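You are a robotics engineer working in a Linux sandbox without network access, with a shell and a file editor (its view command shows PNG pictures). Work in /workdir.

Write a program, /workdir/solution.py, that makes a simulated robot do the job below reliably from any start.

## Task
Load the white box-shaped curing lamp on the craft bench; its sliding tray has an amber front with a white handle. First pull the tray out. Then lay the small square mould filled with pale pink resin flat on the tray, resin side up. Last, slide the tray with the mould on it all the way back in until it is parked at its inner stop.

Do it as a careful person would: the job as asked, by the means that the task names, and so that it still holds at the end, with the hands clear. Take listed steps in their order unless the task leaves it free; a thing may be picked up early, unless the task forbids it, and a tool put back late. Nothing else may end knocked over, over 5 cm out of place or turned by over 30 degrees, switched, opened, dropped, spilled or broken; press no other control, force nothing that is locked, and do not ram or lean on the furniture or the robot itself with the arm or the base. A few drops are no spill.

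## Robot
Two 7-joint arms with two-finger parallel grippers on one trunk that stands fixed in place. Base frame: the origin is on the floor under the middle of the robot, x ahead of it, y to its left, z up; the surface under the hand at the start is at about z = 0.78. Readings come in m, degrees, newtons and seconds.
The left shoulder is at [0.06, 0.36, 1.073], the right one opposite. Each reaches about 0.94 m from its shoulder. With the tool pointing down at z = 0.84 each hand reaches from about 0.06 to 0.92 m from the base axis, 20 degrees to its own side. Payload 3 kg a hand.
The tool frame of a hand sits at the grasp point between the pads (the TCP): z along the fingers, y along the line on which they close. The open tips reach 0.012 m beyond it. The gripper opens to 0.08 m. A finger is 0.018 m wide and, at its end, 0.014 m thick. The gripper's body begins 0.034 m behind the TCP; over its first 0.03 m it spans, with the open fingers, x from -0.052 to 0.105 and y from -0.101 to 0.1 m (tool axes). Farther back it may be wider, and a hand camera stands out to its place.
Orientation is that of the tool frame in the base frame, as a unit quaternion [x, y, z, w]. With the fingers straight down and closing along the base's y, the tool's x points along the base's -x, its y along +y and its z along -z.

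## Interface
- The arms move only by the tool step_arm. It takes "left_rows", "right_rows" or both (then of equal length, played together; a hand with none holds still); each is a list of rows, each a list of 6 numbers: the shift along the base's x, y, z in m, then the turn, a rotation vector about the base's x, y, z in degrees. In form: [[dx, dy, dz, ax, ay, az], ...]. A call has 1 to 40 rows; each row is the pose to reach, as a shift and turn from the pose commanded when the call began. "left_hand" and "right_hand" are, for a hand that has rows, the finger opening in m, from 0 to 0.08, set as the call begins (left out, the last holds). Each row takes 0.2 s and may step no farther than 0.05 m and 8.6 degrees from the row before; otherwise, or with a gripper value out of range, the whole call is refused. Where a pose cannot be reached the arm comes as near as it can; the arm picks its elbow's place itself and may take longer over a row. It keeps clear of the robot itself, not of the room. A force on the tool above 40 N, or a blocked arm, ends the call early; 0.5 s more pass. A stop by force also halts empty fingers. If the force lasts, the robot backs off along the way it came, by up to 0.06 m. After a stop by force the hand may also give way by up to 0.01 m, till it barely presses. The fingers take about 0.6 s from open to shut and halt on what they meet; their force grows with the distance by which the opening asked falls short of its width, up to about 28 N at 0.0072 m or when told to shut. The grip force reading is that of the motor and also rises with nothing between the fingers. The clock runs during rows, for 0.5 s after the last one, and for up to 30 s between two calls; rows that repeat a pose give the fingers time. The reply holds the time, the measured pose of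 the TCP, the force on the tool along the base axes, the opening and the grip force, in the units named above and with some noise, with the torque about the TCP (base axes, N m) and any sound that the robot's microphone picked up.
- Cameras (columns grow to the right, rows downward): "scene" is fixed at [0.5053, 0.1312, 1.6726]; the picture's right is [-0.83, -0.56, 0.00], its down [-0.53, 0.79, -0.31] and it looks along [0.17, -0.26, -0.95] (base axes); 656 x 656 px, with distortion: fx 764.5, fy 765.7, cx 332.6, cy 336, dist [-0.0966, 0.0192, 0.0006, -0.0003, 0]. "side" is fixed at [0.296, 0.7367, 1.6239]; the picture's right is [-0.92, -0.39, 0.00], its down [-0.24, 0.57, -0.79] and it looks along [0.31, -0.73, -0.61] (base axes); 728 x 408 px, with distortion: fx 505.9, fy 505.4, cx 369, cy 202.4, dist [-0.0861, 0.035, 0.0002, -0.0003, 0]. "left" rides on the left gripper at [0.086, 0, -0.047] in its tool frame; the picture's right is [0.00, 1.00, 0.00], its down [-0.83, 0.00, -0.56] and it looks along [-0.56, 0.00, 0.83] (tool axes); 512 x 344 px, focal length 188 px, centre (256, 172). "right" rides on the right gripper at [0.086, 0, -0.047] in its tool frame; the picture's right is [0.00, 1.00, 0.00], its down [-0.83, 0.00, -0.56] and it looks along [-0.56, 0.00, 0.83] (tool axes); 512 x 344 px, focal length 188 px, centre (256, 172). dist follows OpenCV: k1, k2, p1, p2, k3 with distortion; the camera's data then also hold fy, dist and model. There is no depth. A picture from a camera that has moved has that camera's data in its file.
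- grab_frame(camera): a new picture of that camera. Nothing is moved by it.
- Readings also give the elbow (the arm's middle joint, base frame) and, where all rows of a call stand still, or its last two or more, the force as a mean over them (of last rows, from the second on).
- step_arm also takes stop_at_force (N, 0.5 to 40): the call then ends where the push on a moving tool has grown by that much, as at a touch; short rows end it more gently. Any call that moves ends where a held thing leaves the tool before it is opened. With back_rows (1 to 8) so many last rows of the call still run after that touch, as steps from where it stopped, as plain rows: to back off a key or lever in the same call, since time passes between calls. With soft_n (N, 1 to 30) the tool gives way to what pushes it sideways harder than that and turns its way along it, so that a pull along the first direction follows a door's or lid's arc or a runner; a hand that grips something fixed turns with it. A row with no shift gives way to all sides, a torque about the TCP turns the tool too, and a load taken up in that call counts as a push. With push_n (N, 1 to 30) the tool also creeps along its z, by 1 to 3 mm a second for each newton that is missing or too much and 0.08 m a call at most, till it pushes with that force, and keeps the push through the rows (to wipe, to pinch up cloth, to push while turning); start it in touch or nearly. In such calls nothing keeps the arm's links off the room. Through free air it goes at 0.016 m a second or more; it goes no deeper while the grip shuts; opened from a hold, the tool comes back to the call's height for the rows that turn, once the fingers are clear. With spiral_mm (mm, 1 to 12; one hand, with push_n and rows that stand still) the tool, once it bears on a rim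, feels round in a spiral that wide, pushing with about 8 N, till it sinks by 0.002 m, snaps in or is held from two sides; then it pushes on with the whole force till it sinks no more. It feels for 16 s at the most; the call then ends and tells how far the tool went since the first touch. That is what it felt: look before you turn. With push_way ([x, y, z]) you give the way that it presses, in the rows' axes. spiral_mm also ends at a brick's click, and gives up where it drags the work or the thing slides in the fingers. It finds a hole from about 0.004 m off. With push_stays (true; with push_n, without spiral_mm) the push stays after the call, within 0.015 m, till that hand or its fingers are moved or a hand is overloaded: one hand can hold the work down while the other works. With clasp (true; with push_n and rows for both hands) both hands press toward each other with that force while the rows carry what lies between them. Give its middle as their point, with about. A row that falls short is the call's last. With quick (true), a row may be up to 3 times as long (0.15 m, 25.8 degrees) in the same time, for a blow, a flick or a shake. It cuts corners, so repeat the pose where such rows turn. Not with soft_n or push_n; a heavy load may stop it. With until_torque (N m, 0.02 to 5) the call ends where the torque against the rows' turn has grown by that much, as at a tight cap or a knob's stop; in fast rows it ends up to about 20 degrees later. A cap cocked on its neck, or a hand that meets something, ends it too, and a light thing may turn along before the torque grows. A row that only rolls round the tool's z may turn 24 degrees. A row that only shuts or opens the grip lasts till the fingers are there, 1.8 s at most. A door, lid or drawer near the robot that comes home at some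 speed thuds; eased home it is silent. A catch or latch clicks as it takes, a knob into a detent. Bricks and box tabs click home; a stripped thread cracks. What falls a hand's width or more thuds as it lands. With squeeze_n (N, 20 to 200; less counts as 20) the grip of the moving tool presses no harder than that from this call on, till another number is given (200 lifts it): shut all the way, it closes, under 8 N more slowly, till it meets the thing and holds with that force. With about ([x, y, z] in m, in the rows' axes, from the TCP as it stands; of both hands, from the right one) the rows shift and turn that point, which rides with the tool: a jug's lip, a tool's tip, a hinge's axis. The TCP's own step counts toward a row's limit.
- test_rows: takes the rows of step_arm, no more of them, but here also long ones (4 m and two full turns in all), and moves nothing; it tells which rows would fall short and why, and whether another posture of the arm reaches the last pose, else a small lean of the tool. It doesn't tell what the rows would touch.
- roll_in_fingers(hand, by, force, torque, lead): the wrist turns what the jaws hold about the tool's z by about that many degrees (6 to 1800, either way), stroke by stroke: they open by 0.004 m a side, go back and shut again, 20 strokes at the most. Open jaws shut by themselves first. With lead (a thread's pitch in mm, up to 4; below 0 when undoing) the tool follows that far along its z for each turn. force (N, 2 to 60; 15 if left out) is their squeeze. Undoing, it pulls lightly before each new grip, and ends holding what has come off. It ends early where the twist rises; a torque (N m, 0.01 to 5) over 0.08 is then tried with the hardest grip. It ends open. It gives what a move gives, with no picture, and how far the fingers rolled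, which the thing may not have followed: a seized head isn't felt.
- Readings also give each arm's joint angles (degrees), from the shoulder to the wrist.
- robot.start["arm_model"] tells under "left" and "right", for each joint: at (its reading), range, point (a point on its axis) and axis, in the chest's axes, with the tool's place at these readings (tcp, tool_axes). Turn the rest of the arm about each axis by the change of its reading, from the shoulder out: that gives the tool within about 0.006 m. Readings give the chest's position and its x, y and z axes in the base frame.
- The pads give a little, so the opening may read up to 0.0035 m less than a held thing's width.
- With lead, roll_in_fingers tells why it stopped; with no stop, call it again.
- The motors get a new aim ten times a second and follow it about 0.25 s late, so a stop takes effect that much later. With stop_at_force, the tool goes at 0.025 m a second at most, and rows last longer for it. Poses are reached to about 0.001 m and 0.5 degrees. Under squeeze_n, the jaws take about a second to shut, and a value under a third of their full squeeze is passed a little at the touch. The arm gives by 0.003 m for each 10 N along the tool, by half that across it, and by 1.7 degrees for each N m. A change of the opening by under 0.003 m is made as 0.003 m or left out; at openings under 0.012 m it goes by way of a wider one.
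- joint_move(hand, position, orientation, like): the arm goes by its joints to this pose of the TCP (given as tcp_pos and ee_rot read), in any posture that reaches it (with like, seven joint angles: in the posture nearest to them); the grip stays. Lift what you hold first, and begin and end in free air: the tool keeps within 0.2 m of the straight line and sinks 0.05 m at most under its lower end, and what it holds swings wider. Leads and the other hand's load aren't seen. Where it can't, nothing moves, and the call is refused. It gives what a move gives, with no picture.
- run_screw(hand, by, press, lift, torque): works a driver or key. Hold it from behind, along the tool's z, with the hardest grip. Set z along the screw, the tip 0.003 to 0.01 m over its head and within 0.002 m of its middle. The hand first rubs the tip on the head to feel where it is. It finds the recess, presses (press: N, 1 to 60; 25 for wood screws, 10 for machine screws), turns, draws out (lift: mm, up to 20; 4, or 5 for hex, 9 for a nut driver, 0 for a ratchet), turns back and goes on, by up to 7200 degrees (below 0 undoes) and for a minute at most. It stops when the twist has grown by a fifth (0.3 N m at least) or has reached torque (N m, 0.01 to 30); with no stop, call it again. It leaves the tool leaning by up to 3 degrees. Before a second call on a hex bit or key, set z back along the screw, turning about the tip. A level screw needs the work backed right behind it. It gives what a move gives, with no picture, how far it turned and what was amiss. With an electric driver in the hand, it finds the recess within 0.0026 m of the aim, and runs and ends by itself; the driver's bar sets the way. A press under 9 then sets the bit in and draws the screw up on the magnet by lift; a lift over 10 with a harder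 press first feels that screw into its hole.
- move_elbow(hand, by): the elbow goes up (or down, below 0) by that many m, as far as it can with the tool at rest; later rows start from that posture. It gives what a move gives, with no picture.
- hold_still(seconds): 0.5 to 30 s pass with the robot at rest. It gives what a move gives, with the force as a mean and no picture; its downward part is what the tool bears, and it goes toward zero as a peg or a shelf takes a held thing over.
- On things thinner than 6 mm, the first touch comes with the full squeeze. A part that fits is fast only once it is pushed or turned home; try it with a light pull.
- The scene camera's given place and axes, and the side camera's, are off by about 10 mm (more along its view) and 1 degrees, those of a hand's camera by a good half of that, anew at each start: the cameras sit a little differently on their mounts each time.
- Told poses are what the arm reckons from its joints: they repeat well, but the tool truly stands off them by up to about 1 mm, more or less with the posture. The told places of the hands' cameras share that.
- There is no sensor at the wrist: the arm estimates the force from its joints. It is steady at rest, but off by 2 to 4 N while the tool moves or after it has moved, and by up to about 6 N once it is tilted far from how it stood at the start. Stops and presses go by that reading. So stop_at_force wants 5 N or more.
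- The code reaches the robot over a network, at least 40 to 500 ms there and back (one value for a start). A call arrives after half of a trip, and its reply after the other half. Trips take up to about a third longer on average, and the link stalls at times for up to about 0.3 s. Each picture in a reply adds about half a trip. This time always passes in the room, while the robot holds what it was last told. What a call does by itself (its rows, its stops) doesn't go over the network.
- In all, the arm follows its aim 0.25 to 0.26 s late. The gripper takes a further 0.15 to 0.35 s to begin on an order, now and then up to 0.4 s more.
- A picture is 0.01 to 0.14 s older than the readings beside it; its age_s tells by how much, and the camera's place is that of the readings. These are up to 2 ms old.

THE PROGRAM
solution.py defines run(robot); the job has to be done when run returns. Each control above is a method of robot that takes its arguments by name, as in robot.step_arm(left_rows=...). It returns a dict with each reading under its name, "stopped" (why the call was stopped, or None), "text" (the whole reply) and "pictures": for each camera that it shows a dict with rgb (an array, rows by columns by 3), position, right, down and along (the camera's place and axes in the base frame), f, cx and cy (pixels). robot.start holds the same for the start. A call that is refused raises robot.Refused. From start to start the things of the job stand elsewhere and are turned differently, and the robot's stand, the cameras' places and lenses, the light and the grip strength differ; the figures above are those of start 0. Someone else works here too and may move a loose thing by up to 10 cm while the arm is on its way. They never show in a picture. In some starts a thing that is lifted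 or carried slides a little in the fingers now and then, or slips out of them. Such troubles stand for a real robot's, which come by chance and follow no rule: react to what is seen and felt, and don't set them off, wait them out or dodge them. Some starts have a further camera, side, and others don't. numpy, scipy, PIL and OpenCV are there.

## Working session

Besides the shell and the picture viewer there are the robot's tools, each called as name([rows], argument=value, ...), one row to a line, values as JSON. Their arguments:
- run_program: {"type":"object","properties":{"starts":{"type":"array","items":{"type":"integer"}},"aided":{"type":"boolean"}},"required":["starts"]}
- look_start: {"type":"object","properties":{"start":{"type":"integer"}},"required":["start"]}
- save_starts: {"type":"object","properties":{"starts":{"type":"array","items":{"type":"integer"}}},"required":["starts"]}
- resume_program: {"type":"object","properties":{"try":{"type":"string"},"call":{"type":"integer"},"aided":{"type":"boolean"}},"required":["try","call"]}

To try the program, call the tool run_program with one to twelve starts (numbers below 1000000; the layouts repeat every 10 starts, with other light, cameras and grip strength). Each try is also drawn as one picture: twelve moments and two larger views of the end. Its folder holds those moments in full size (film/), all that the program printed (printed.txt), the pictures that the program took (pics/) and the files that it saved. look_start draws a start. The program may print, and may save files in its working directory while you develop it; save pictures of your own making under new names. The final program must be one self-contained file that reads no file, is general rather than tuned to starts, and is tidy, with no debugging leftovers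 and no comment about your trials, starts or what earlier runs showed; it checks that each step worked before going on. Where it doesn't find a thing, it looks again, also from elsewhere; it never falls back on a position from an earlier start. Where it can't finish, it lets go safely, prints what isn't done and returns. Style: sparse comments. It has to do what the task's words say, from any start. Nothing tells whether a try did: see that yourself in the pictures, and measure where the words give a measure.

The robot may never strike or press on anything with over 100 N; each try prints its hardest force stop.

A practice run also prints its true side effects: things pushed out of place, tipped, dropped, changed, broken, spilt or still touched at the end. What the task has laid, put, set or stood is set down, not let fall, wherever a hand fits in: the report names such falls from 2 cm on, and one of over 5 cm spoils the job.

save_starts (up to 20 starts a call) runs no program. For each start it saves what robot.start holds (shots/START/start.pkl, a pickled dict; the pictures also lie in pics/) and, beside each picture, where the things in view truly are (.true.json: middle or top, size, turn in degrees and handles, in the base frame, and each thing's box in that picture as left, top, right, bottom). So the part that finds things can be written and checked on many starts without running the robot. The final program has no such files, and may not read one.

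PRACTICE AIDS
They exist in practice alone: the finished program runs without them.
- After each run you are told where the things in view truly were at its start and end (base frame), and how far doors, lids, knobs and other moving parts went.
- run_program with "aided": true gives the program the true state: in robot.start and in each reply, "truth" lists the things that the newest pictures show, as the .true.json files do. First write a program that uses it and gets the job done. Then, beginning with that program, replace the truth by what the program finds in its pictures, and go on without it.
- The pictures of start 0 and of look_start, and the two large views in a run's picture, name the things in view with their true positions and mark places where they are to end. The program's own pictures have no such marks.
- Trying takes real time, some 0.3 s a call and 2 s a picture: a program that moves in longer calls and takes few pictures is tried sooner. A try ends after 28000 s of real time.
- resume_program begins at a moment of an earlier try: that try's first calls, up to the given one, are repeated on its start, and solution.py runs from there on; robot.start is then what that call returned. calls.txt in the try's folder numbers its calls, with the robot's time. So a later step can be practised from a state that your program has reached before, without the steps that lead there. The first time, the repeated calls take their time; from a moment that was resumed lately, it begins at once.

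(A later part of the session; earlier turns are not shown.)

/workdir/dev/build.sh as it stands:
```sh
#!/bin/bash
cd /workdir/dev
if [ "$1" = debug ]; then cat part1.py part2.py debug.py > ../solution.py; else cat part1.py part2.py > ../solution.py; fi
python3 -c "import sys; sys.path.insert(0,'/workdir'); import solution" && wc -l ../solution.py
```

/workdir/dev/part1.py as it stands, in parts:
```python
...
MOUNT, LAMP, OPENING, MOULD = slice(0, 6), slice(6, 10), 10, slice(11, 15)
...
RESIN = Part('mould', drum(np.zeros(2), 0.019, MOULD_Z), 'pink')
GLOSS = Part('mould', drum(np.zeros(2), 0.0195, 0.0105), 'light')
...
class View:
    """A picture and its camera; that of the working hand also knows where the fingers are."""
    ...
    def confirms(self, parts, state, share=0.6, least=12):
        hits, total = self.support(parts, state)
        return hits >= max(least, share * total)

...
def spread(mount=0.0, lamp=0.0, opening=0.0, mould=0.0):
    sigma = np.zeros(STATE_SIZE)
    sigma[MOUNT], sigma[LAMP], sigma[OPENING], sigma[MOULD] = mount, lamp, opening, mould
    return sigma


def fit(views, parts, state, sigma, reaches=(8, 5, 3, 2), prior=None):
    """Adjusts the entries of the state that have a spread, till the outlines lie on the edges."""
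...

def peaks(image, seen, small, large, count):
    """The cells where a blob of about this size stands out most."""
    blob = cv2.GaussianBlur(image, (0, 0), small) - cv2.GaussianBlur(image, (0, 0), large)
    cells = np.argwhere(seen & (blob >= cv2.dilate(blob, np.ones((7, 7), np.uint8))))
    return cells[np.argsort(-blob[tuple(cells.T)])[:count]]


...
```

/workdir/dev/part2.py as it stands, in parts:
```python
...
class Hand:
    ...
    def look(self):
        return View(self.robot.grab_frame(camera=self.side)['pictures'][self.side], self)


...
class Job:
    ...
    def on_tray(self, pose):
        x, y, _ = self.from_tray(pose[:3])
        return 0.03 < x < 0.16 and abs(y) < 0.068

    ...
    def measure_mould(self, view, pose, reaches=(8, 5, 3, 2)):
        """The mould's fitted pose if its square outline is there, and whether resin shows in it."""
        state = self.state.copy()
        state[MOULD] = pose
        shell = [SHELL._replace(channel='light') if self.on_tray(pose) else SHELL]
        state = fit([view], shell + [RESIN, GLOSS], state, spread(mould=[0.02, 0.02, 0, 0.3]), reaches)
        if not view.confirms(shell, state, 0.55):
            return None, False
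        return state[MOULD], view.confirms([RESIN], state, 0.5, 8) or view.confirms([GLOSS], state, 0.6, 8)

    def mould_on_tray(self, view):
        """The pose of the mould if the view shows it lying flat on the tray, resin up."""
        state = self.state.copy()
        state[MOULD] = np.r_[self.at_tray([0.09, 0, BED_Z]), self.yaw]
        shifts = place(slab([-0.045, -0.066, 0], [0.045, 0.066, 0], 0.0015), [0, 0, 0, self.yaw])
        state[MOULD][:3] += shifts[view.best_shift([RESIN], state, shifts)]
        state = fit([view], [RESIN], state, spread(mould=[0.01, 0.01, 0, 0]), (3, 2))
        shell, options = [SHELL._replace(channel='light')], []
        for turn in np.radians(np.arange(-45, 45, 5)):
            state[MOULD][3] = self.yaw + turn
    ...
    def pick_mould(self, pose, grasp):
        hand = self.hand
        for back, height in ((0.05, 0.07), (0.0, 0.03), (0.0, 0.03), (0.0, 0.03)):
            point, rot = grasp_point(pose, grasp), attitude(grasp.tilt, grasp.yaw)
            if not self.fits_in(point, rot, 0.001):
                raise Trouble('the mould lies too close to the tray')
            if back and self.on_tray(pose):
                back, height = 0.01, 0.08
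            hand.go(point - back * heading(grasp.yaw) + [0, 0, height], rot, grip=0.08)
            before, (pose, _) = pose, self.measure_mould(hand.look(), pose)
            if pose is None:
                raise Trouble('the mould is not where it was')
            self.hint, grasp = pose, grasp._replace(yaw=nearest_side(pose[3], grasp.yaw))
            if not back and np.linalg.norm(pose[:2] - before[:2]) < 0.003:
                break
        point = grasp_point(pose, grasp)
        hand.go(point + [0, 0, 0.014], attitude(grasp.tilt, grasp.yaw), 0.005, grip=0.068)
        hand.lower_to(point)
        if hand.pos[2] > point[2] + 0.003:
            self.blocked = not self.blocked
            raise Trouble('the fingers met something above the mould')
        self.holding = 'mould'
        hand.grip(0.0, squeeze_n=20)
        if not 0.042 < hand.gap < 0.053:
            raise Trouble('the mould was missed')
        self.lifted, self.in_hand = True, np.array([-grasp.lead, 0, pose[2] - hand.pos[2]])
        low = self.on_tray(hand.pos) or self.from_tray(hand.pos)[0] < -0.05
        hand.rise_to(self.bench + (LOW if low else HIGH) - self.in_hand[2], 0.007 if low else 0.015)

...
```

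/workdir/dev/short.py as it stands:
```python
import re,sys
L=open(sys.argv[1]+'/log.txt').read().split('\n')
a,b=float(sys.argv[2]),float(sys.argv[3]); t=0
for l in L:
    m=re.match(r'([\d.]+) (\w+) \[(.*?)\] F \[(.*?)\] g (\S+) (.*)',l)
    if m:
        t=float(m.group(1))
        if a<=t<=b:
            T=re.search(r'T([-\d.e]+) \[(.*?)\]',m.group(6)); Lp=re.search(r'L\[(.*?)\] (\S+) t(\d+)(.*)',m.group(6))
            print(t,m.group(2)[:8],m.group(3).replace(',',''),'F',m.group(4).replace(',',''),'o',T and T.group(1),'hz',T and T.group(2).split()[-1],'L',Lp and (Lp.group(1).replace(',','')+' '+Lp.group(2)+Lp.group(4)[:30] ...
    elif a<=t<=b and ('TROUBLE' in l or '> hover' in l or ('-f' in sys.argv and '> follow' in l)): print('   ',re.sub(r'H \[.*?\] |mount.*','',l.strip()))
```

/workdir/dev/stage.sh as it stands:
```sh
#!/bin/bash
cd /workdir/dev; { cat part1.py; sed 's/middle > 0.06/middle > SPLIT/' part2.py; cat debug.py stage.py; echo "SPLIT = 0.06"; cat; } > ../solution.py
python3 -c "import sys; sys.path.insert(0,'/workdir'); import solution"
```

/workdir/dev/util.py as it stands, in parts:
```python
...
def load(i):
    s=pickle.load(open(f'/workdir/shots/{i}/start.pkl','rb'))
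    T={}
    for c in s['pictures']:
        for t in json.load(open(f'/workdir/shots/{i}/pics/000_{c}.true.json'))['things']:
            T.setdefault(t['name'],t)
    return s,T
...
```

```bash
cd /workdir && cat dev/stage.py dev/debug.py && dev/stage.sh <<'E'
CASES=[(0.625,-0.04,dict(offset=[0,-0.048,0])),(0.565,-0.213,dict(lead=0.021,offset=[0,-0.048,0])),(0.545,-0.102,dict(lead=-0.014,offset=[0,0.047,0]))]
E
diff dev/part2_v6.py dev/part2.py
```

```text
_debug_run = run
def run(robot):
    m = [t for t in robot.start['truth'] if t['name'] == 'filled resin mould'][0]['centre']
    case = min(CASES, key=lambda c: np.hypot(c[0] - m[0], c[1] - m[1]))[2]
    print('case', case)
    start = dict(robot.start)
    if 'to' in case:
        j = Job(robot); h0 = {s: (h.pos.copy(), h.rot) for s, h in j.hands.items()}
        j.prepare(); j.hover_at_handle(j.survey_lamp())
        if case.get('open'): j.slide_tray(TRAVEL); j.hover_at_handle(j.survey_lamp())
        for _ in range(3):
            try:
                pose = j.find_mould(); g = j.plan_grasp(pose, SEATS); j.pick_mould(pose, g); break
            except Trouble as e: print('staging', e)
        x, y, z, turn = case['to']; h = j.hand; rot = attitude(g.tilt, j.yaw + np.radians(turn))
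        h.rise_to(j.bench + 0.1)
        h.go(j.at_lamp([x, y, 0.1]), rot, 0.02); h.go(j.at_lamp([x, y, z + 0.03]), rot, 0.015); h.lower_to(j.at_lamp([x, y, z - 0.001 - j.in_hand[2]]))
        j.let_go(); h.rise_to(j.bench + 0.2)
        h.go(np.array([0.55, 0.25 * h.sign, BENCH + 0.24]), attitude(0, h.sign * np.pi / 2), grip=0.08); h.go(*h0[h.side])
        start = dict(robot.step_arm(right_rows=[[0] * 6])); start['pictures'] = {c: robot.grab_frame(camera=c)['pictures'][c] for c in robot.start['pictures']}
    if case.get('blank'):
        start['pictures'] = {c: dict(p, rgb=np.zeros_like(p['rgb'])) for c, p in start['pictures'].items()}
    if case.get('offset'):
        lay, done = Job.lay_mould, []
        def off(self, tilt):
            if not done: self.in_hand = self.in_hand + case['offset']; done.append(1)
            return lay(self, tilt)
        Job.lay_mould = off
    if 'lead' in case:
        lf = Job.lead_for
        Job.lead_for = lambda self, pose, tilt: lf(self, pose, tilt) if self.on_tray(pose) else case['lead']
    if case.get('left'):
        global SPLIT; SPLIT = -1
    class W:
        Refused = robot.Refused
        step_arm, test_rows = staticmethod(robot.step_arm), staticmethod(robot.test_rows)
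        def grab_frame(s, camera):
            r = robot.grab_frame(camera=camera)
            if case.get('blank') and camera in ('scene', 'side'): r['pictures'][camera] = dict(r['pictures'][camera], rgb=np.zeros_like(r['pictures'][camera]['rgb']))
            return r
    W.start = start
    _debug_run(W())


import pickle, sys, traceback
np.set_printoptions(precision=4, suppress=True, linewidth=200)
_run = run
def run(robot):
    log = open('log.txt', 'w'); shots = []; truth = {}; jobs = []
    def say(*a): print(*a, file=log, flush=True)
    def note(r):
        for t in r.get('truth') or []: truth[t['name']] = t
    def brief():
        m, t, l = truth.get('filled resin mould'), truth.get('curing tray'), truth.get('uv lamp')
        return ' '.join([f"M{m['centre']} {m['yaw']} t{m['tilt']}" if m else '', f"T{t['now']} {t['handles'][0]}" if t else '', f"L{l['centre']} {l['yaw']} t{l['tilt']}" if l else ''])
    note(robot.start)
    class R:
        start = robot.start; Refused = robot.Refused
        def step_arm(s, **k):
            r = robot.step_arm(**k); note(r); h = 'left' if 'left_rows' in k else 'right'
            say(r['clock'], [f.name for f in traceback.extract_stack()[:-1] if f.name not in ('play', 'go', 'shift', 'move', 'trace')][-1], r[h + '_tcp_pos'], 'F', r[h + '_force'], 'g', r[h + '_finger_gap'], brief(), r['stopped'] or '', *[x for x in r['text'].split('\n') if 'sound' in x or 'heard' in x])
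            s.last = r; return r
        def test_rows(s, **k):
            r = robot.test_rows(**k); say('  test', r['text'][:60]); return r
        def grab_frame(s, camera):
            r = robot.grab_frame(camera=camera); note(r); j = jobs[0]
            tag = [f.name for f in traceback.extract_stack()[:-1] if f.name != 'look'][-1]
            shots.append(dict(cam=camera, tag=tag, pic=r['pictures'][camera], state={k: v for k, v in s.last.items() if k not in ('pictures', 'truth')}, truth=dict(truth), est=j.state.copy()))
            say('  shot', len(shots) - 1, tag, camera); return r
    init = Job.__init__
    def spy(self, r): init(self, r); jobs.append(self)
    Job.__init__ = spy
    def wrap(name):
        f = getattr(Job, name)
        def g(self, *a, **k):
            try: r = f(self, *a, **k)
            except Trouble as e: say('  TROUBLE', name, e); raise
            s = self.state
            say('  >', name, '' if isinstance(r, View) or r is None else r, *(() if 'mould' in name or 'grasp' in name else ('H', self.at_tray([0, 0, 0.03]), 'yaw %.2f open %.1f drag %.1f' % (np.degrees(s[9]), 1000 * s[10], 1000 * self.dragged), 'mount', (s[:6] * [1e3, 1e3, 1e3, 57.3, 57.3, 57.3]).round(1) if name in ('hover_at_handle', 'survey_lamp') else '')))
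            return r
        setattr(Job, name, g)
    for n in ('survey_lamp', 'hover_at_handle', 'follow_lamp', 'measure_mould', 'mould_on_tray', 'plan_grasp', 'check_held'):
        if hasattr(Job, n): wrap(n)
    try: _run(R())
    finally: pickle.dump(shots, open('shots.pkl', 'wb'))
369a370
>             self.hint = self.hand.pos
381c382
<         return x.max() < 0.15 and abs(y).max() < 0.064
---
>         return x.max() < 0.15 and abs(y).max() < 0.0665
452a454,459
>     def lead_for(self, pose, tilt):
>         """How far beyond its middle the fingers take the mould."""
>         if self.on_tray(pose):
>             return np.clip(SEATS[tilt] - self.from_tray(pose[:3])[0], -0.01, 0.021)
>         return min(SEATS[tilt] - MOULD_SEAT, 0.008)
> 
460c467
<                 grasp = Grasp(tilt, yaw, min(0.008, SEATS[tilt] - MOULD_SEAT))
---
>                 grasp = Grasp(tilt, yaw, self.lead_for(pose, tilt))
492,493c499,500
<         in_front = self.from_tray(hand.pos)[0] < -0.05
<         hand.rise_to(self.bench + (LOW if in_front else HIGH) - self.in_hand[2], 0.007 if in_front else 0.015)
---
>         low = self.on_tray(hand.pos) or self.from_tray(hand.pos)[0] < -0.05
>         hand.rise_to(self.bench + (LOW if low else HIGH) - self.in_hand[2], 0.007 if low else 0.015)
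500a508,523
>     def approach_tray(self, tilt):
>         """Brings the mould up to the handle, low over the bench, and measures the tray from there."""
>         self.carry(tilt, [-0.06, 0, LOW])
>         view = self.hand.look()
>         state = fit([view], TRAY, self.state, spread(lamp=[0.01, 0.01, 0, 0.01]))
>         if not view.confirms(TRAY, state, 0.4):
>             raise Trouble('the tray is not where it was')
>         self.state = state
> 
>     def lower_mould(self, pos):
>         for _ in range(2):
>             self.hand.lower_to(pos)
>             if self.hand.pos[2] < pos[2] + 0.008:
>                 return True
>         return False
> 
503,512c526,533
<         if hand.pos[2] < self.bench + HIGH:
<             self.carry(tilt, [-0.06, 0, LOW])
<             view = hand.look()
<             state = fit([view], TRAY, self.state, spread(lamp=[0.01, 0.01, 0, 0.01]))
<             if not view.confirms(TRAY, state, 0.4):
<                 raise Trouble('the tray is not where it was')
<             self.state, way = state, [[-0.04, 0, HIGH]]
<         self.carry(tilt, *way, [0.058, 0, HIGH], [seat, 0, 0.036], [seat, 0, BED_Z + 0.013])
<         hand.lower_to(self.at_tray([seat, 0, BED_Z - 0.001] - self.in_hand))
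<         self.hint = np.r_[hand.pos, 0]
---
>         if not self.on_tray(hand.pos):
>             if hand.pos[2] < self.bench + HIGH:
>                 self.approach_tray(tilt)
>                 way.append([-0.04, 0, HIGH])
>             way += [[0.058, 0, HIGH], [seat, 0, 0.036]]
>         self.carry(tilt, *way, [seat, 0, BED_Z + 0.013])
>         if not self.lower_mould(self.at_tray([seat, 0, BED_Z - 0.001] - self.in_hand)):
>             raise Trouble('the mould did not come down on the tray')
530c551
<         """Lets go, after lowering a mould that is still held onto what lies under it."""
---
>         """Lets go, after setting a mould that is still held on the bench, clear of the tray."""
536,541c557,562
<                 ahead = self.from_tray(hand.pos)[0]
<                 if -0.05 < ahead < 0.09 and hand.pos[2] > self.bench + HIGH:
<                     hand.shift((-0.07 - ahead) * self.inward)
<                 hand.lower_to(np.r_[hand.pos[:2], self.bench - 0.001 - self.in_hand[2]])
<         if self.holding == 'mould':
<             self.hint = np.r_[hand.pos, 0]
---
>                 x, y, _ = self.from_tray(hand.pos) + self.in_hand
>                 if x > -0.05:
>                     hand.rise_to(self.bench + 0.036 - self.in_hand[2])
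>                     way = np.array([[min(x, 0.058), y, HIGH], [-0.08, 0, HIGH]])
>                     hand.trace(self.at_tray(way - self.in_hand), None, 0.02)
>                 self.lower_mould(np.r_[hand.pos[:2], self.bench - 0.001 - self.in_hand[2]])
```

run_program(starts=[30,36,39], aided=true)

```text
start 30: the program ran to its end; ended at 157 s after 135 calls; force stops 0; side effects: none; picture: runs/038_start30/film.png
truly, at the start (base frame, m): curing tray middle [0.944, -0.05, 0.797], slid to 0.0 (shut 0.0, open 0.115); filled resin mould middle [0.625, -0.04, 0.785], turned -98.0 degrees; curing tray bed top [0.965, -0.05, 0.789], turned -90.0 degrees; rubber stamp middle [0.695, -0.36, 0.812], turned -112.0 degrees; heart bead board middle [0.702, 0.175, 0.783], turned -76.0 degrees; brooch middle [0.692, -0.27, 0.785], turned -90.0 degrees; label roll middle [0.688, 0.32, 0.805], turned -90.0 degrees; label roll middle [0.738, 0.268, 0.805], turned -90.0 degrees; fish bead board middle [0.722, 0.075, 0.783], turned -109.0 degrees; heat press heat dial middle [0.832, 0.176, 0.838], turned to 0.0 degrees (shut 0.0, open 180.0); bangle middle [0.74, -0.2, 0.786], turned -90.0 degrees; spent label roll middle [0.698, 0.388, 0.805], turned -90.0 degrees; ink pad middle [0.78, -0.38, 0.787], turned -81.0 degrees; order card middle [0.74, -0.5, 0.78], turned -90.0 degrees; heat press switch middle [0.824, 0.315, 0.83], turned to -0.0 degrees (shut 0.0, open 20.0); ultrasonic cleaner start button middle [0.864, -0.328, 0.828], slid to -0.0 (shut 0.0, open 0.002)
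truly, at the end (base frame, m): curing tray middle [0.946, -0.049, 0.797], slid to 0.0 (shut 0.0, open 0.115); filled resin mould middle [0.988, -0.053, 0.794], turned -92.0 degrees; fish bead board middle [0.727, 0.089, 0.783], turned -111.0 degrees; uv lamp start button middle [0.946, -0.094, 0.865], slid to -0.0 (shut 0.0, open 0.002); bangle middle [0.74, -0.2, 0.786], turned -90.0 degrees; heat press heat dial middle [0.832, 0.176, 0.838], turned to 0.0 degrees (shut 0.0, open 180.0); uv lamp middle [0.987, -0.05, 0.822], turned -92.0 degrees; heart bead board middle [0.701, 0.178, 0.783], turned -77.0 degrees; brooch middle [0.692, -0.27, 0.785], turned -90.0 degrees; ultrasonic cleaner start button middle [0.864, -0.328, 0.828], slid to -0.0 (shut 0.0, open 0.002); ultrasonic cleaner lid middle [0.944, -0.3, 0.869], turned to -0.0 degrees (shut 0.0, open 100.0); label roll middle [0.738, 0.268, 0.805], turned -90.0 degrees; rubber stamp middle [0.695, -0.36, 0.812], turned -112.0 degrees; ultrasonic cleaner middle [0.94, -0.3, 0.823], turned -90.0 degrees; spent label roll middle [0.698, 0.388, 0.805], turned -90.0 degrees; label roll middle [0.688, 0.32, 0.805], turned -90.0 degrees
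truly, parts that move: curing tray slides from 0 (shut) to 115 (open) mm: 0 at the start, 0 to 112.1 on the way, 0 at the end; heat press heat dial turns from 0 (shut) to 180 (open) degrees: 0 at the start, 0 to 0 on the way, 0 at the end; heat press switch turns from 0 (shut) to 20 (open) degrees: -0 at the start, -0 to -0 on the way, -0 at the end; ultrasonic cleaner start button slides from 0 (shut) to 2 (open) mm: -0 at the start, -0 to -0 on the way, -0 at the end; calculator clear key slides from 0 (shut) to 2 (open) mm: -0 at the start, -0 to -0 on the way, -0 at the end; calculator one key slides from 0 (shut) to 2 (open) mm: -0 at the start, -0 to -0 on the way, -0 at the end; calculator zero key slides from 0 (shut) to 2 (open) mm: -0 at the start, -0 to -0 on the way, -0 at the end; press lever turns from 0 (shut) to 32 (open) degrees: -0 at the start, -0 to -0 on the way, -0 at the end
case {'offset': [0, -0.048, 0]}
Setback: the mould is not where it was
Setback: the mould did not come down on the tray
Done.

start 36: the program ran to its end; ended at 212 s after 242 calls; force stops 0; side effects: none; picture: runs/038_start36/film.png
truly, at the start (base frame, m): curing tray middle [0.894, -0.1, 0.797], slid to 0.0 (shut 0.0, open 0.115); filled resin mould middle [0.565, -0.213, 0.785], turned 93.0 degrees; heart bead board middle [0.652, 0.125, 0.783], turned -76.0 degrees; brooch middle [0.642, -0.32, 0.785], turned -90.0 degrees; fish bead board middle [0.672, 0.025, 0.783], turned -109.0 degrees; rubber stamp middle [0.645, -0.41, 0.812], turned -112.0 degrees; label roll middle [0.688, 0.218, 0.805], turned -90.0 degrees; heat press heat dial middle [0.782, 0.126, 0.838], turned to 0.0 degrees (shut 0.0, open 180.0); label roll middle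 [0.638, 0.27, 0.805], turned -90.0 degrees; bangle middle [0.69, -0.25, 0.786], turned -90.0 degrees; heat press switch middle [0.774, 0.265, 0.83], turned to -0.0 degrees (shut 0.0, open 20.0); spent label roll middle [0.648, 0.338, 0.805], turned -90.0 degrees; ink pad middle [0.73, -0.43, 0.787], turned -81.0 degrees; heat press middle [0.883, 0.19, 0.821], turned -90.0 degrees; order card middle [0.69, -0.55, 0.78], turned -90.0 degrees; ultrasonic cleaner start button middle [0.814, -0.378, 0.828], slid to -0.0 (shut 0.0, open 0.002)
truly, at the end (base frame, m): curing tray middle [0.781, -0.1, 0.797], slid to 0.1135 (shut 0.0, open 0.115); filled resin mould middle [0.8, -0.052, 0.794], turned 89.0 degrees; curing tray bed top [0.802, -0.1, 0.789], turned -90.0 degrees; fish bead board middle [0.672, 0.025, 0.783], turned -109.0 degrees; heat press heat dial middle [0.782, 0.126, 0.838], turned to 0.0 degrees (shut 0.0, open 180.0); uv lamp start button middle [0.895, -0.146, 0.865], slid to -0.0 (shut 0.0, open 0.002); heart bead board middle [0.652, 0.125, 0.783], turned -76.0 degrees; bangle middle [0.69, -0.25, 0.786], turned -90.0 degrees; uv lamp middle [0.936, -0.102, 0.822], turned -90.0 degrees; label roll middle [0.688, 0.218, 0.805], turned -90.0 degrees; brooch middle [0.642, -0.32, 0.785], turned -90.0 degrees; spent label roll middle [0.648, 0.338, 0.805], turned -90.0 degrees; heat press middle [0.883, 0.19, 0.821], turned -90.0 degrees; heat press switch middle [0.774, 0.265, 0.83], turned to -0.0 degrees (shut 0.0, open 20.0); press lever middle [0.783, 0.53, 0.996], turned to -0.0 degrees (shut 0.0, open 32.0); pin back middle [0.66, 0.425, 0.786], turned -90.0 degrees
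truly, parts that move: curing tray slides from 0 (shut) to 115 (open) mm: 0 at the start, 0 to 113.6 on the way, 113.5 at the end; heat press heat dial turns from 0 (shut) to 180 (open) degrees: 0 at the start, 0 to 0 on the way, 0 at the end; heat press switch turns from 0 (shut) to 20 (open) degrees: -0 at the start, -0 to -0 on the way, -0 at the end; ultrasonic cleaner start button slides from 0 (shut) to 2 (open) mm: -0 at the start, -0 to -0 on the way, -0 at the end; press lever turns from 0 (shut) to 32 (open) degrees: -0 at the start, -0 to -0 on the way, -0 at the end; ultrasonic cleaner lid turns from 0 (shut) to 100 (open) degrees: -0 at the start, -0 to -0 on the way, -0 at the end; uv lamp start button slides from 0 (shut) to 2 (open) mm: -0 at the start, -0 to -0 on the way, -0 at the end; heat press lid turns from 0 (shut) to 92 (open) degrees: 92 at the start, 92 to 92 on the way, 92 at the end
case {'lead': 0.021, 'offset': [0, -0.048, 0]}
Setback: the mould is not where it was
Setback: the mould is not where it was
Setback: the mould is not where it was
Setback: the mould is not where it was
Setback: the mould is not where it was
Setback: the mould is not where it was
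Setback: the mould is not where it was
Setback: the mould is not where it was
Setback: the mould is not where it was
Setback: the mould is not where it was
Setback: the mould is not where it was
Setback: the mould is not where it was
Setback: the mould is not where it was
Setback: the mould is not where it was
Not done: lay the mould on the tray; slide the tray back in.

start 39: the program ran to its end; ended at 141 s after 121 calls; force stops 0; side effects: none; picture: runs/038_start39/film.png
truly, at the start (base frame, m): curing tray middle [0.894, 0.0, 0.797], slid to 0.0 (shut 0.0, open 0.115); filled resin mould middle [0.545, -0.102, 0.785], turned 113.0 degrees; rubber stamp middle [0.645, -0.31, 0.812], turned -112.0 degrees; brooch middle [0.642, -0.22, 0.785], turned -90.0 degrees; heart bead board middle [0.652, 0.225, 0.783], turned -76.0 degrees; bangle middle [0.69, -0.15, 0.786], turned -90.0 degrees; fish bead board middle [0.672, 0.125, 0.783], turned -109.0 degrees; ink pad middle [0.73, -0.33, 0.787], turned -81.0 degrees; ultrasonic cleaner start button middle [0.814, -0.278, 0.828], slid to -0.0 (shut 0.0, open 0.002); label roll middle [0.688, 0.318, 0.805], turned -90.0 degrees; label roll middle [0.638, 0.37, 0.805], turned -90.0 degrees; heat press heat dial middle [0.782, 0.226, 0.838], turned to 0.0 degrees (shut 0.0, open 180.0); order card middle [0.69, -0.45, 0.78], turned -90.0 degrees; ultrasonic cleaner lid middle [0.894, -0.25, 0.869], turned to -0.0 degrees (shut 0.0, open 100.0); spent label roll middle [0.648, 0.438, 0.805], turned -90.0 degrees; ultrasonic cleaner middle [0.89, -0.25, 0.823], turned -90.0 degrees
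truly, at the end (base frame, m): curing tray middle [0.896, -0.002, 0.797], slid to 0.0 (shut 0.0, open 0.115); filled resin mould middle [0.944, -0.004, 0.794], turned 90.0 degrees; fish bead board middle [0.672, 0.125, 0.783], turned -109.0 degrees; bangle middle [0.69, -0.15, 0.786], turned -90.0 degrees; uv lamp start button middle [0.897, -0.047, 0.865], slid to -0.0 (shut 0.0, open 0.002); heat press heat dial middle [0.782, 0.226, 0.838], turned to 0.0 degrees (shut 0.0, open 180.0); brooch middle [0.642, -0.22, 0.785], turned -90.0 degrees; uv lamp middle [0.937, -0.002, 0.822], turned -90.0 degrees; heart bead board middle [0.652, 0.225, 0.783], turned -76.0 degrees; label roll middle [0.638, 0.37, 0.805], turned -90.0 degrees; spent label roll middle [0.648, 0.438, 0.805], turned -90.0 degrees; ultrasonic cleaner start button middle [0.814, -0.278, 0.828], slid to -0.0 (shut 0.0, open 0.002); ultrasonic cleaner lid middle [0.894, -0.25, 0.869], turned to -0.0 degrees (shut 0.0, open 100.0); rubber stamp middle [0.645, -0.31, 0.812], turned -112.0 degrees; ultrasonic cleaner middle [0.89, -0.25, 0.823], turned -90.0 degrees; label roll middle [0.688, 0.318, 0.805], turned -90.0 degrees
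truly, parts that move: curing tray slides from 0 (shut) to 115 (open) mm: 0 at the start, 0 to 113.2 on the way, 0 at the end; ultrasonic cleaner start button slides from 0 (shut) to 2 (open) mm: -0 at the start, -0 to -0 on the way, -0 at the end; heat press heat dial turns from 0 (shut) to 180 (open) degrees: 0 at the start, 0 to 0 on the way, 0 at the end; ultrasonic cleaner lid turns from 0 (shut) to 100 (open) degrees: -0 at the start, -0 to -0 on the way, -0 at the end; calculator clear key slides from 0 (shut) to 2 (open) mm: -0 at the start, -0 to -0 on the way, -0 at the end; calculator one key slides from 0 (shut) to 2 (open) mm: -0 at the start, -0 to -0 on the way, -0 at the end; uv lamp start button slides from 0 (shut) to 2 (open) mm: -0 at the start, -0 to -0 on the way, -0 at the end; heat press switch turns from 0 (shut) to 20 (open) degrees: -0 at the start, -0 to -0 on the way, -0 at the end
case {'lead': -0.014, 'offset': [0, 0.047, 0]}
Setback: the mould is not where it was
Done.
```

```bash
cd /workdir && python3 dev/short.py runs/038_start36 50 100 -f | cut -c1-220 | head -80
```

```text
51.7 hover_at 0.6888 -0.0985 0.8503 F -1.6 -0.2 0.6 o 0.1136 hz 0.81 L 0.936 -0.102 0.822 -90.0 
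    > hover_at_handle  yaw -0.41 open 113.6 drag -0.8 
53.3 rise_to 0.688 -0.0985 0.9099 F -0.9 1.4 -0.1 o 0.1136 hz 0.81 L 0.936 -0.102 0.822 -90.0 
55.4 find_mou 0.5109 -0.2195 0.9502 F 0.4 1.0 0.5 o 0.1136 hz 0.81 L 0.936 -0.102 0.822 -90.0 
58.0 pick_mou 0.5364 -0.2143 0.8662 F -0.2 0.3 1.0 o 0.1136 hz 0.81 L 0.936 -0.102 0.822 -90.0 
59.4 pick_mou 0.5864 -0.2126 0.826 F -1.0 0.6 0.7 o 0.1136 hz 0.81 L 0.936 -0.102 0.822 -90.0 
61.2 pick_mou 0.5862 -0.2118 0.8109 F 0.1 0.9 1.4 o 0.1136 hz 0.81 L 0.936 -0.102 0.822 -90.0 
63.5 lower_to 0.5859 -0.2118 0.7961 F -0.6 2.6 0.5 o 0.1136 hz 0.81 L 0.936 -0.102 0.822 -90.0 
66.1 grip 0.5857 -0.2118 0.7959 F -0.4 2.4 0.8 o 0.1136 hz 0.81 L 0.936 -0.102 0.822 -90.0 
67.4 rise_to 0.5862 -0.212 0.8163 F -0.4 1.3 -0.1 o 0.1136 hz 0.81 L 0.936 -0.102 0.822 -90.0 
70.1 carry 0.6801 -0.0514 0.816 F -0.4 0.7 -0.8 o 0.1136 hz 0.81 L 0.936 -0.102 0.822 -90.0 
73.6 carry 0.8211 -0.0535 0.8174 F 0.4 0.5 0.4 o 0.1136 hz 0.81 L 0.936 -0.102 0.822 -90.0 
76.0 lower_to 0.8213 -0.0532 0.8046 F -0.7 1.7 1.8 o 0.1135 hz 0.81 L 0.936 -0.102 0.822 -90.0 stopped in row 7 (right hand)
78.1 grip 0.8214 -0.0533 0.8046 F -0.8 1.5 1.0 o 0.1135 hz 0.81 L 0.936 -0.102 0.822 -90.0 
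79.6 let_go 0.8207 -0.0529 0.8642 F -1.2 1.1 0.4 o 0.1135 hz 0.81 L 0.936 -0.102 0.822 -90.0 
80.5 rise_to 0.8215 -0.053 0.8795 F -0.1 0.0 -0.2 o 0.1135 hz 0.81 L 0.936 -0.102 0.822 -90.0 
82.1 survey_l 0.7164 -0.0995 0.9414 F -1.0 -0.3 0.4 o 0.1135 hz 0.81 L 0.936 -0.102 0.822 -90.0 
84.0 hover_at 0.6894 -0.099 0.8504 F -1.6 1.2 1.1 o 0.1135 hz 0.81 L 0.936 -0.102 0.822 -90.0 
    > hover_at_handle  yaw -0.42 open 113.7 drag -0.8 
85.6 rise_to 0.6887 -0.0995 0.9091 F -1.5 0.4 -0.1 o 0.1135 hz 0.81 L 0.936 -0.102 0.822 -90.0 
88.0 pick_mou 0.8109 -0.0518 0.8862 F -1.7 1.2 0.3 o 0.1135 hz 0.81 L 0.936 -0.102 0.822 -90.0 
89.9 survey_l 0.7164 -0.0992 0.9395 F -1.8 0.9 0.8 o 0.1135 hz 0.81 L 0.936 -0.102 0.822 -90.0 
91.8 hover_at 0.6902 -0.099 0.8505 F -0.4 0.2 0.5 o 0.1135 hz 0.81 L 0.936 -0.102 0.822 -90.0 
    > hover_at_handle  yaw -0.47 open 113.8 drag -0.8 
93.4 rise_to 0.6889 -0.0989 0.9095 F -1.2 1.3 -0.6 o 0.1135 hz 0.81 L 0.936 -0.102 0.822 -90.0 
95.8 pick_mou 0.8109 -0.053 0.8866 F -0.2 1.8 1.2 o 0.1135 hz 0.81 L 0.936 -0.102 0.822 -90.0 
97.8 survey_l 0.7167 -0.1006 0.9396 F -0.2 0.8 -0.1 o 0.1135 hz 0.81 L 0.936 -0.102 0.822 -90.0 
99.6 hover_at 0.6893 -0.0987 0.8506 F -0.5 0.9 0.1 o 0.1135 hz 0.81 L 0.936 -0.102 0.822 -90.0 
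    > hover_at_handle  yaw -0.44 open 113.7 drag -0.8 
```

```bash
cd /workdir && python3 dev/short.py runs/038_start30 40 110 | cut -c1-220 | head -90
```

```text
41.3 hover_at 0.7391 -0.046 0.8499 F 2.7 -0.5 0.5 o 0.1117 hz 0.81 L 0.986 -0.05 0.822 -91.0 
    > hover_at_handle  yaw -0.65 open 111.4 drag -0.5 
42.6 rise_to 0.7389 -0.0461 0.9093 F 1.4 -0.2 -1.8 o 0.1117 hz 0.81 L 0.986 -0.05 0.822 -91.0 
44.3 find_mou 0.5797 -0.0396 0.9487 F 2.1 0.5 0.0 o 0.1117 hz 0.81 L 0.986 -0.05 0.822 -91.0 
46.0 pick_mou 0.5827 -0.0336 0.8671 F 1.6 -1.5 -0.9 o 0.1117 hz 0.81 L 0.986 -0.05 0.822 -91.0 
47.1 pick_mou 0.6332 -0.0409 0.8263 F 0.5 0.3 -0.1 o 0.1117 hz 0.81 L 0.986 -0.05 0.822 -91.0 
48.4 rise_to 0.633 -0.041 0.8799 F 1.9 0.7 -2.4 o 0.1117 hz 0.81 L 0.986 -0.05 0.822 -91.0 
49.9 survey_l 0.7656 -0.0471 0.9392 F 2.0 -0.4 -2.5 o 0.1117 hz 0.81 L 0.986 -0.05 0.822 -91.0 
51.6 hover_at 0.7404 -0.048 0.8496 F 0.9 1.0 -0.8 o 0.1117 hz 0.81 L 0.986 -0.05 0.822 -91.0 
    > hover_at_handle  yaw -0.73 open 111.5 drag -0.5 
52.9 rise_to 0.7407 -0.0478 0.91 F 1.5 0.3 -1.5 o 0.1117 hz 0.81 L 0.986 -0.05 0.822 -91.0 
54.8 find_mou 0.5738 -0.0388 0.9488 F 0.5 -0.6 -1.0 o 0.1117 hz 0.81 L 0.986 -0.05 0.822 -91.0 
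56.6 pick_mou 0.6136 0.0137 0.8662 F 0.1 -1.2 -0.4 o 0.1117 hz 0.81 L 0.986 -0.05 0.822 -91.0 
57.7 pick_mou 0.6633 0.0071 0.8271 F 0.2 0.5 0.8 o 0.1117 hz 0.81 L 0.986 -0.05 0.822 -91.0 
59.2 pick_mou 0.6616 0.0085 0.8105 F 1.6 -0.3 -0.2 o 0.1117 hz 0.81 L 0.986 -0.05 0.822 -91.0 
61.4 lower_to 0.6627 0.0081 0.7959 F 1.2 -1.2 1.3 o 0.1117 hz 0.81 L 0.986 -0.05 0.822 -91.0 
63.8 grip 0.6626 0.0081 0.7963 F 1.5 -1.3 1.2 o 0.1117 hz 0.81 L 0.986 -0.05 0.822 -91.0 
65.0 rise_to 0.6628 0.0084 0.8163 F 3.2 0.6 -1.2 o 0.1117 hz 0.81 L 0.986 -0.05 0.822 -91.0 
67.1 carry 0.7186 0.0003 0.816 F 0.8 0.1 -0.9 o 0.1117 hz 0.81 L 0.986 -0.05 0.822 -91.0 
69.9 carry 0.8588 -0.0016 0.8472 F 1.0 -0.4 -1.2 o 0.1117 hz 0.81 L 0.986 -0.05 0.822 -91.0 
71.3 lower_to 0.8586 -0.0021 0.8422 F 2.1 0.6 -1.5 o 0.1117 hz 0.81 L 0.986 -0.05 0.822 -91.0 
72.4 lower_to 0.8578 -0.0023 0.8388 F 1.1 -0.3 -0.3 o 0.1117 hz 0.81 L 0.986 -0.05 0.822 -91.0 
74.0 grip 0.858 -0.0026 0.8389 F 1.0 -0.3 -0.2 o 0.1117 hz 0.81 L 0.986 -0.05 0.822 -91.0 
76.6 put_down 0.7001 0.0002 0.868 F 1.3 -1.2 -1.2 o 0.1117 hz 0.81 L 0.986 -0.05 0.822 -91.0 
84.5 lower_to 0.6998 0.0007 0.7966 F 1.2 -1.2 1.8 o 0.1117 hz 0.81 L 0.986 -0.05 0.822 -91.0 
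86.5 grip 0.6994 0.0008 0.7951 F 0.8 -0.7 0.8 o 0.1117 hz 0.81 L 0.986 -0.05 0.822 -91.0 
87.9 let_go 0.6998 0.0003 0.8546 F 1.6 1.1 -0.8 o 0.1117 hz 0.81 L 0.986 -0.05 0.822 -91.0 
88.9 rise_to 0.6994 0.0002 0.8789 F 0.7 -0.4 -1.0 o 0.1117 hz 0.81 L 0.986 -0.05 0.822 -91.0 
90.0 survey_l 0.7671 -0.0475 0.9412 F 1.2 0.4 -0.9 o 0.1117 hz 0.81 L 0.986 -0.05 0.822 -91.0 
91.6 hover_at 0.7393 -0.0475 0.8494 F 2.8 0.1 -1.5 o 0.1117 hz 0.81 L 0.986 -0.05 0.822 -91.0 
    > hover_at_handle  yaw -0.73 open 111.6 drag -0.5 
92.7 views 0.7411 -0.0274 0.8794 F 2.5 -1.3 -1.8 o 0.1117 hz 0.81 L 0.986 -0.05 0.822 -91.0 
93.9 views 0.8005 -0.048 0.8891 F 0.1 0.1 -1.3 o 0.1117 hz 0.81 L 0.986 -0.05 0.822 -91.0 
95.0 rise_to 0.8003 -0.049 0.9093 F 1.1 0.3 -2.3 o 0.1117 hz 0.81 L 0.986 -0.05 0.822 -91.0 
96.8 find_mou 0.6496 0.0022 0.9501 F 1.0 0.0 -0.9 o 0.1117 hz 0.81 L 0.986 -0.05 0.822 -91.0 
98.5 pick_mou 0.6497 0.0019 0.8663 F 1.8 -1.1 0.1 o 0.1117 hz 0.81 L 0.986 -0.05 0.822 -91.0 
99.6 pick_mou 0.7 0.0001 0.827 F 1.8 0.1 0.4 o 0.1117 hz 0.81 L 0.986 -0.05 0.822 -91.0 
101.1 pick_mou 0.6988 0.003 0.8095 F 1.7 0.3 0.0 o 0.1117 hz 0.81 L 0.986 -0.05 0.822 -91.0 
103.1 lower_to 0.6992 0.0027 0.7969 F 1.2 -0.2 0.6 o 0.1117 hz 0.81 L 0.986 -0.05 0.822 -91.0 
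105.5 grip 0.6991 0.0027 0.797 F 1.8 -0.1 -0.1 o 0.1117 hz 0.81 L 0.986 -0.05 0.822 -91.0 
106.6 rise_to 0.6993 0.0024 0.8178 F 1.1 0.5 -0.8 o 0.1117 hz 0.81 L 0.986 -0.05 0.822 -91.0 
107.8 carry 0.7185 -0.0472 0.8166 F 1.5 0.2 0.2 o 0.1117 hz 0.81 L 0.986 -0.05 0.822 -91.0 
```

```bash
cd /workdir && grep -n "shot\|measure_mould\|mould_on_tray\|plan_grasp" runs/038_start36/log.txt | sed -n 15,50p | cut -c1-160; python3 - <<'E'
import pickle, numpy as np, cv2
s=pickle.load(open('runs/038_start36/shots.pkl','rb'))
idx=[i for i,x in enumerate(s) if x['tag']=='pick_mould']
print(idx)
i=idx[2]
ims=[cv2.resize(np.asarray(s[k]['pic']['rgb'])[...,::-1].copy(),None,fx=2,fy=2) for k in (i-1,i)]
cv2.imwrite('/tmp/a.png',np.vstack(ims))
E
```

```text
54:  > measure_mould (array([ 0.5658, -0.2129,  0.7801,  0.0378]), True)
60:  > plan_grasp Grasp(tilt=20, yaw=np.float64(0.03784979744881467), lead=0.021)
62:  shot 14 pick_mould right
63:  > measure_mould (array([ 0.5659, -0.2132,  0.7801,  0.0412]), True)
65:  shot 15 pick_mould right
66:  > measure_mould (array([ 0.5647, -0.213 ,  0.7801,  0.0513]), True)
72:  shot 16 approach_tray right
79:  shot 17 survey_lamp right
82:  shot 18 hover_at_handle right
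84:  > measure_mould (array([ 0.801 , -0.0517,  0.7891, -0.0087]), True)
85:  > mould_on_tray [ 0.801  -0.0517  0.7891 -0.0087]
92:  > plan_grasp Grasp(tilt=20, yaw=np.float64(-0.00867930550084206), lead=np.float64(0.019560996299615066))
94:  shot 19 pick_mould right
95:  > measure_mould (None, False)
97:  shot 20 survey_lamp right
100:  shot 21 hover_at_handle right
102:  > measure_mould (array([ 0.8007, -0.053 ,  0.7891, -0.0106]), True)
103:  > mould_on_tray [ 0.8007 -0.053   0.7891 -0.0106]
110:  > plan_grasp Grasp(tilt=20, yaw=np.float64(-0.010645252075997202), lead=np.float64(0.019725851380058168))
112:  shot 22 pick_mould right
113:  > measure_mould (None, False)
115:  shot 23 survey_lamp right
118:  shot 24 hover_at_handle right
120:  > measure_mould (array([ 0.8005, -0.0518,  0.7891, -0.0204]), True)
121:  > mould_on_tray [ 0.8005 -0.0518  0.7891 -0.0204]
128:  > plan_grasp Grasp(tilt=20, yaw=np.float64(-0.020376613047194958), lead=np.float64(0.01978010499526961))
130:  shot 25 pick_mould right
131:  > measure_mould (array([ 0.8006, -0.053 ,  0.7891,  0.0038]), True)
133:  shot 26 pick_mould right
134:  > measure_mould (None, False)
137:  shot 27 survey_lamp right
140:  shot 28 hover_at_handle right
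142:  > measure_mould (array([ 0.801 , -0.0523,  0.7891, -0.0065]), True)
143:  > mould_on_tray [ 0.801  -0.0523  0.7891 -0.0065]
150:  > plan_grasp Grasp(tilt=20, yaw=np.float64(-0.0065181071538970015), lead=np.float64(0.01963956298173966))
152:  shot 29 pick_mould right
[14, 15, 19, 22, 25, 26, 29, 30, 33, 36, 39, 42, 45, 46, 49, 52, 55, 58, 61, 62]
```

View /tmp/a.png

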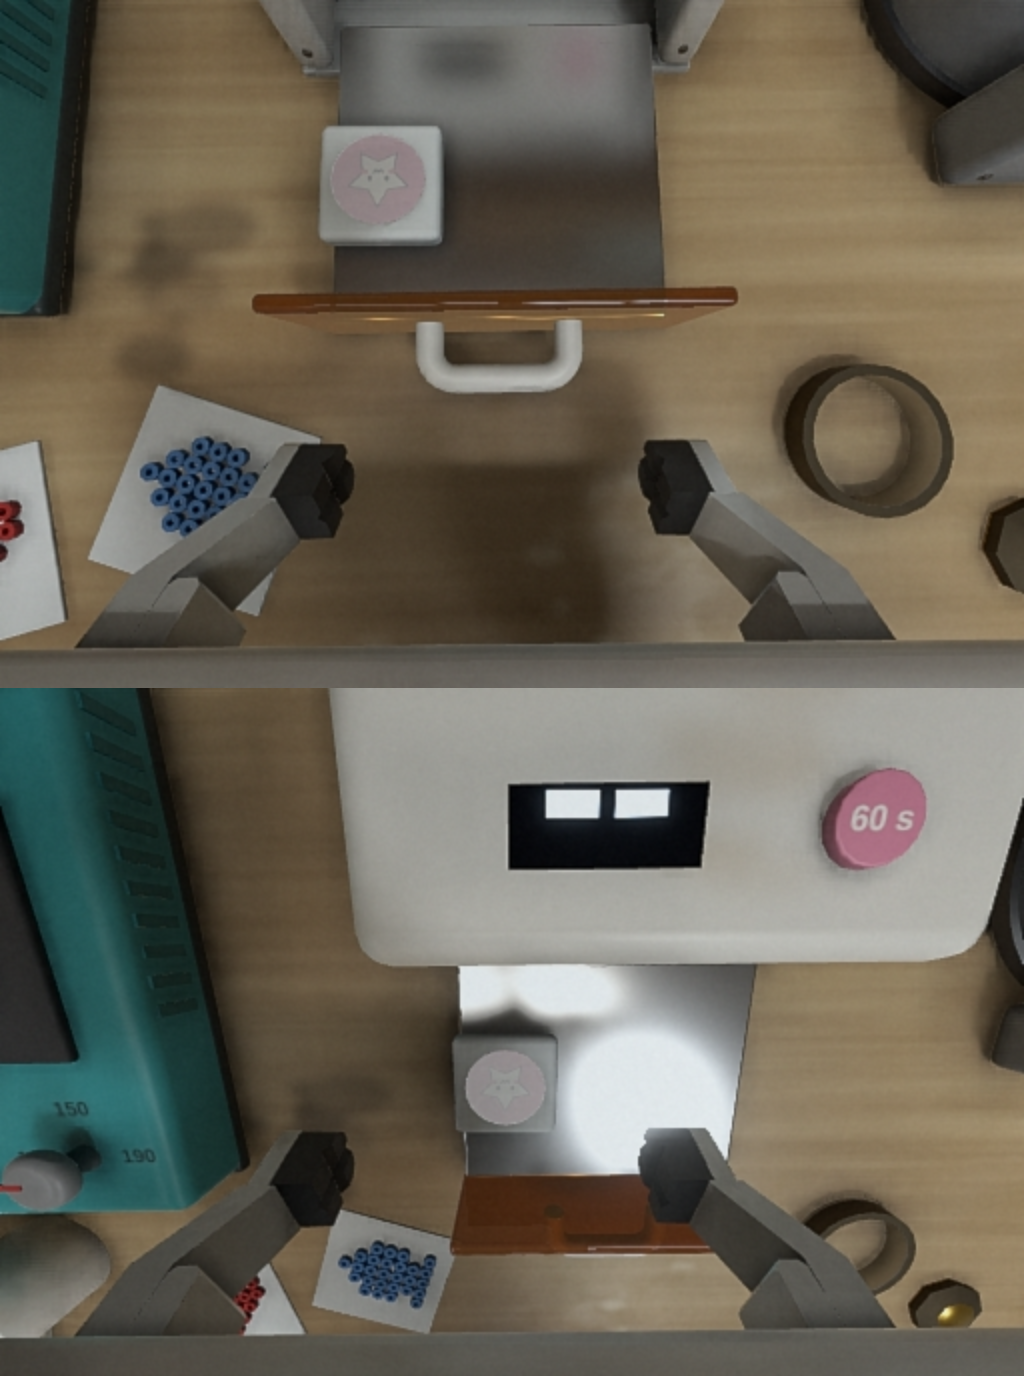

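```bash
cd /workdir && python3 - <<'E'
p='dev/part2.py'
s=open(p).read()
old='''        if not view.confirms(shell, state, 0.55):
            return None, False
        return state[MOULD], view.confirms([RESIN], state, 0.5, 8) or view.confirms([GLOSS], state, 0.6, 8)
'''
new='''        if not view.confirms(shell, state, 0.55):
            return None, False
        return state[MOULD], shows_resin(view, state)

    def follow_mould(self, view, pose):
        """The mould's pose from above, where the tray shines like a mirror and only the resin stands out on it."""
        if not self.on_tray(pose):
            return self.measure_mould(view, pose)[0]
        state = self.state.copy()
        state[MOULD] = pose
        state = fit([view], [RESIN, GLOSS], state, spread(mould=[0.01, 0.01, 0, 0]), (5, 3, 2))
        return state[MOULD] if shows_resin(view, state) else None
'''
assert old in s
s=s.replace(old,new)
old='''            before, (pose, _) = pose, self.measure_mould(hand.look(), pose)
'''
new='''            before, pose = pose, self.follow_mould(hand.look(), pose)
'''
assert old in s
s=s.replace(old,new)
open(p,'w').write(s)
p='dev/part1.py'
s=open(p).read()
old='''def peaks(image, seen, small, large, count):
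'''
new='''def shows_resin(view, state):
    return view.confirms([RESIN], state, 0.5, 8) or view.confirms([GLOSS], state, 0.6, 8)


def peaks(image, seen, small, large, count):
'''
s=s.replace(old,new)
open(p,'w').write(s)
E
dev/build.sh && python3 - <<'E'
import sys, pickle, glob, numpy as np
sys.path.insert(0,'/workdir')
import solution as S
np.set_printoptions(precision=4, suppress=True)
class H: pass
for f in sorted(glob.glob('/workdir/runs/03[3-8]*/shots.pkl')):
    shots=pickle.load(open(f,'rb'))
    for i,x in enumerate(shots):
        if x['tag']!='pick_mould': continue
        m=x['truth'].get('filled resin mould')
        if not m or m['centre'][2]<0.79: continue
        h=H(); st=x['state']; c=x['cam']
        h.pos=np.array(st[c+'_tcp_pos']); h.rot=S.Rot.from_quat(st[c+'_ee_rot']); h.gap=st[c+'_finger_gap']
        v=S.View(x['pic'],h)
        j=S.Job.__new__(S.Job); j.state=x['est']
        out=[]
        for d in ([0,0],[0.002,-0.002],[-0.002,0.002],[0.03,0.0]):
            pose=np.r_[np.array(m['centre'][:2])+d, j.bench+S.BED_Z, np.radians(m['yaw'])]
            r=j.follow_mould(v,pose)
            out.append(None if r is None else ((r[:2]-m['centre'][:2])*1000).round(1))
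        print(f.split('/')[-2], i, round(h.pos[2],3), *out)
E
```

```text
1028 ../solution.py
037_start34 19 0.885 [-0.1 -0. ] [-0.1 -0.1] [-0.1 -0.1] None
037_start34 20 0.836 None None None None
038_start36 19 0.886 [ 0.5 -0.4] [ 0.6 -0.4] [ 0.5 -0.4] None
038_start36 22 0.887 [ 0.8 -0.8] [ 0.8 -0.8] [ 0.8 -0.7] None
038_start36 25 0.886 [ 0.5 -0.9] [ 0.5 -0.9] [ 0.5 -0.9] None
038_start36 26 0.834 [ 0.1 -0.4] [ 0.1 -0.4] [ 0.1 -0.4] None
038_start36 29 0.886 [0.4 0.3] [0.4 0.3] [0.4 0.3] None
038_start36 30 0.836 [-0.1 -0.4] [-0.1 -0.4] [-0.1 -0.4] None
038_start36 33 0.885 [0.5 0.2] [0.5 0.2] [0.5 0.2] None
038_start36 36 0.886 [ 0.4 -0.6] [ 0.4 -0.6] [ 0.4 -0.6] None
038_start36 39 0.886 [ 0.4 -0.8] [ 0.4 -0.8] [ 0.4 -0.8] None
038_start36 42 0.886 [ 0.7 -0.3] [ 0.6 -0.3] [ 0.6 -0.3] None
038_start36 45 0.886 [ 0.6 -0.6] [ 0.6 -0.6] [ 0.6 -0.6] None
038_start36 46 0.836 [-0.3 -0.2] [-0.3 -0.2] [-0.3 -0.2] None
038_start36 49 0.886 [ 0.7 -0.5] [ 0.7 -0.5] [ 0.7 -0.5] None
038_start36 52 0.886 [ 0.8 -0.5] [ 0.8 -0.5] [ 0.8 -0.5] None
038_start36 55 0.886 [0.8 0. ] [0.8 0. ] [0.8 0. ] None
038_start36 58 0.886 [ 0.6 -0.6] [ 0.6 -0.6] [ 0.5 -0.6] None
038_start36 61 0.886 [0.4 0. ] [0.3 0. ] [0.3 0. ] None
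038_start36 62 0.836 [-0.6 -0.5] [-0.6 -0.5] [-0.6 -0.6] None
038_start39 21 0.888 [ 2.4 -1.8] [ 2.4 -1.8] None None
038_start39 22 0.836 None None None None
```

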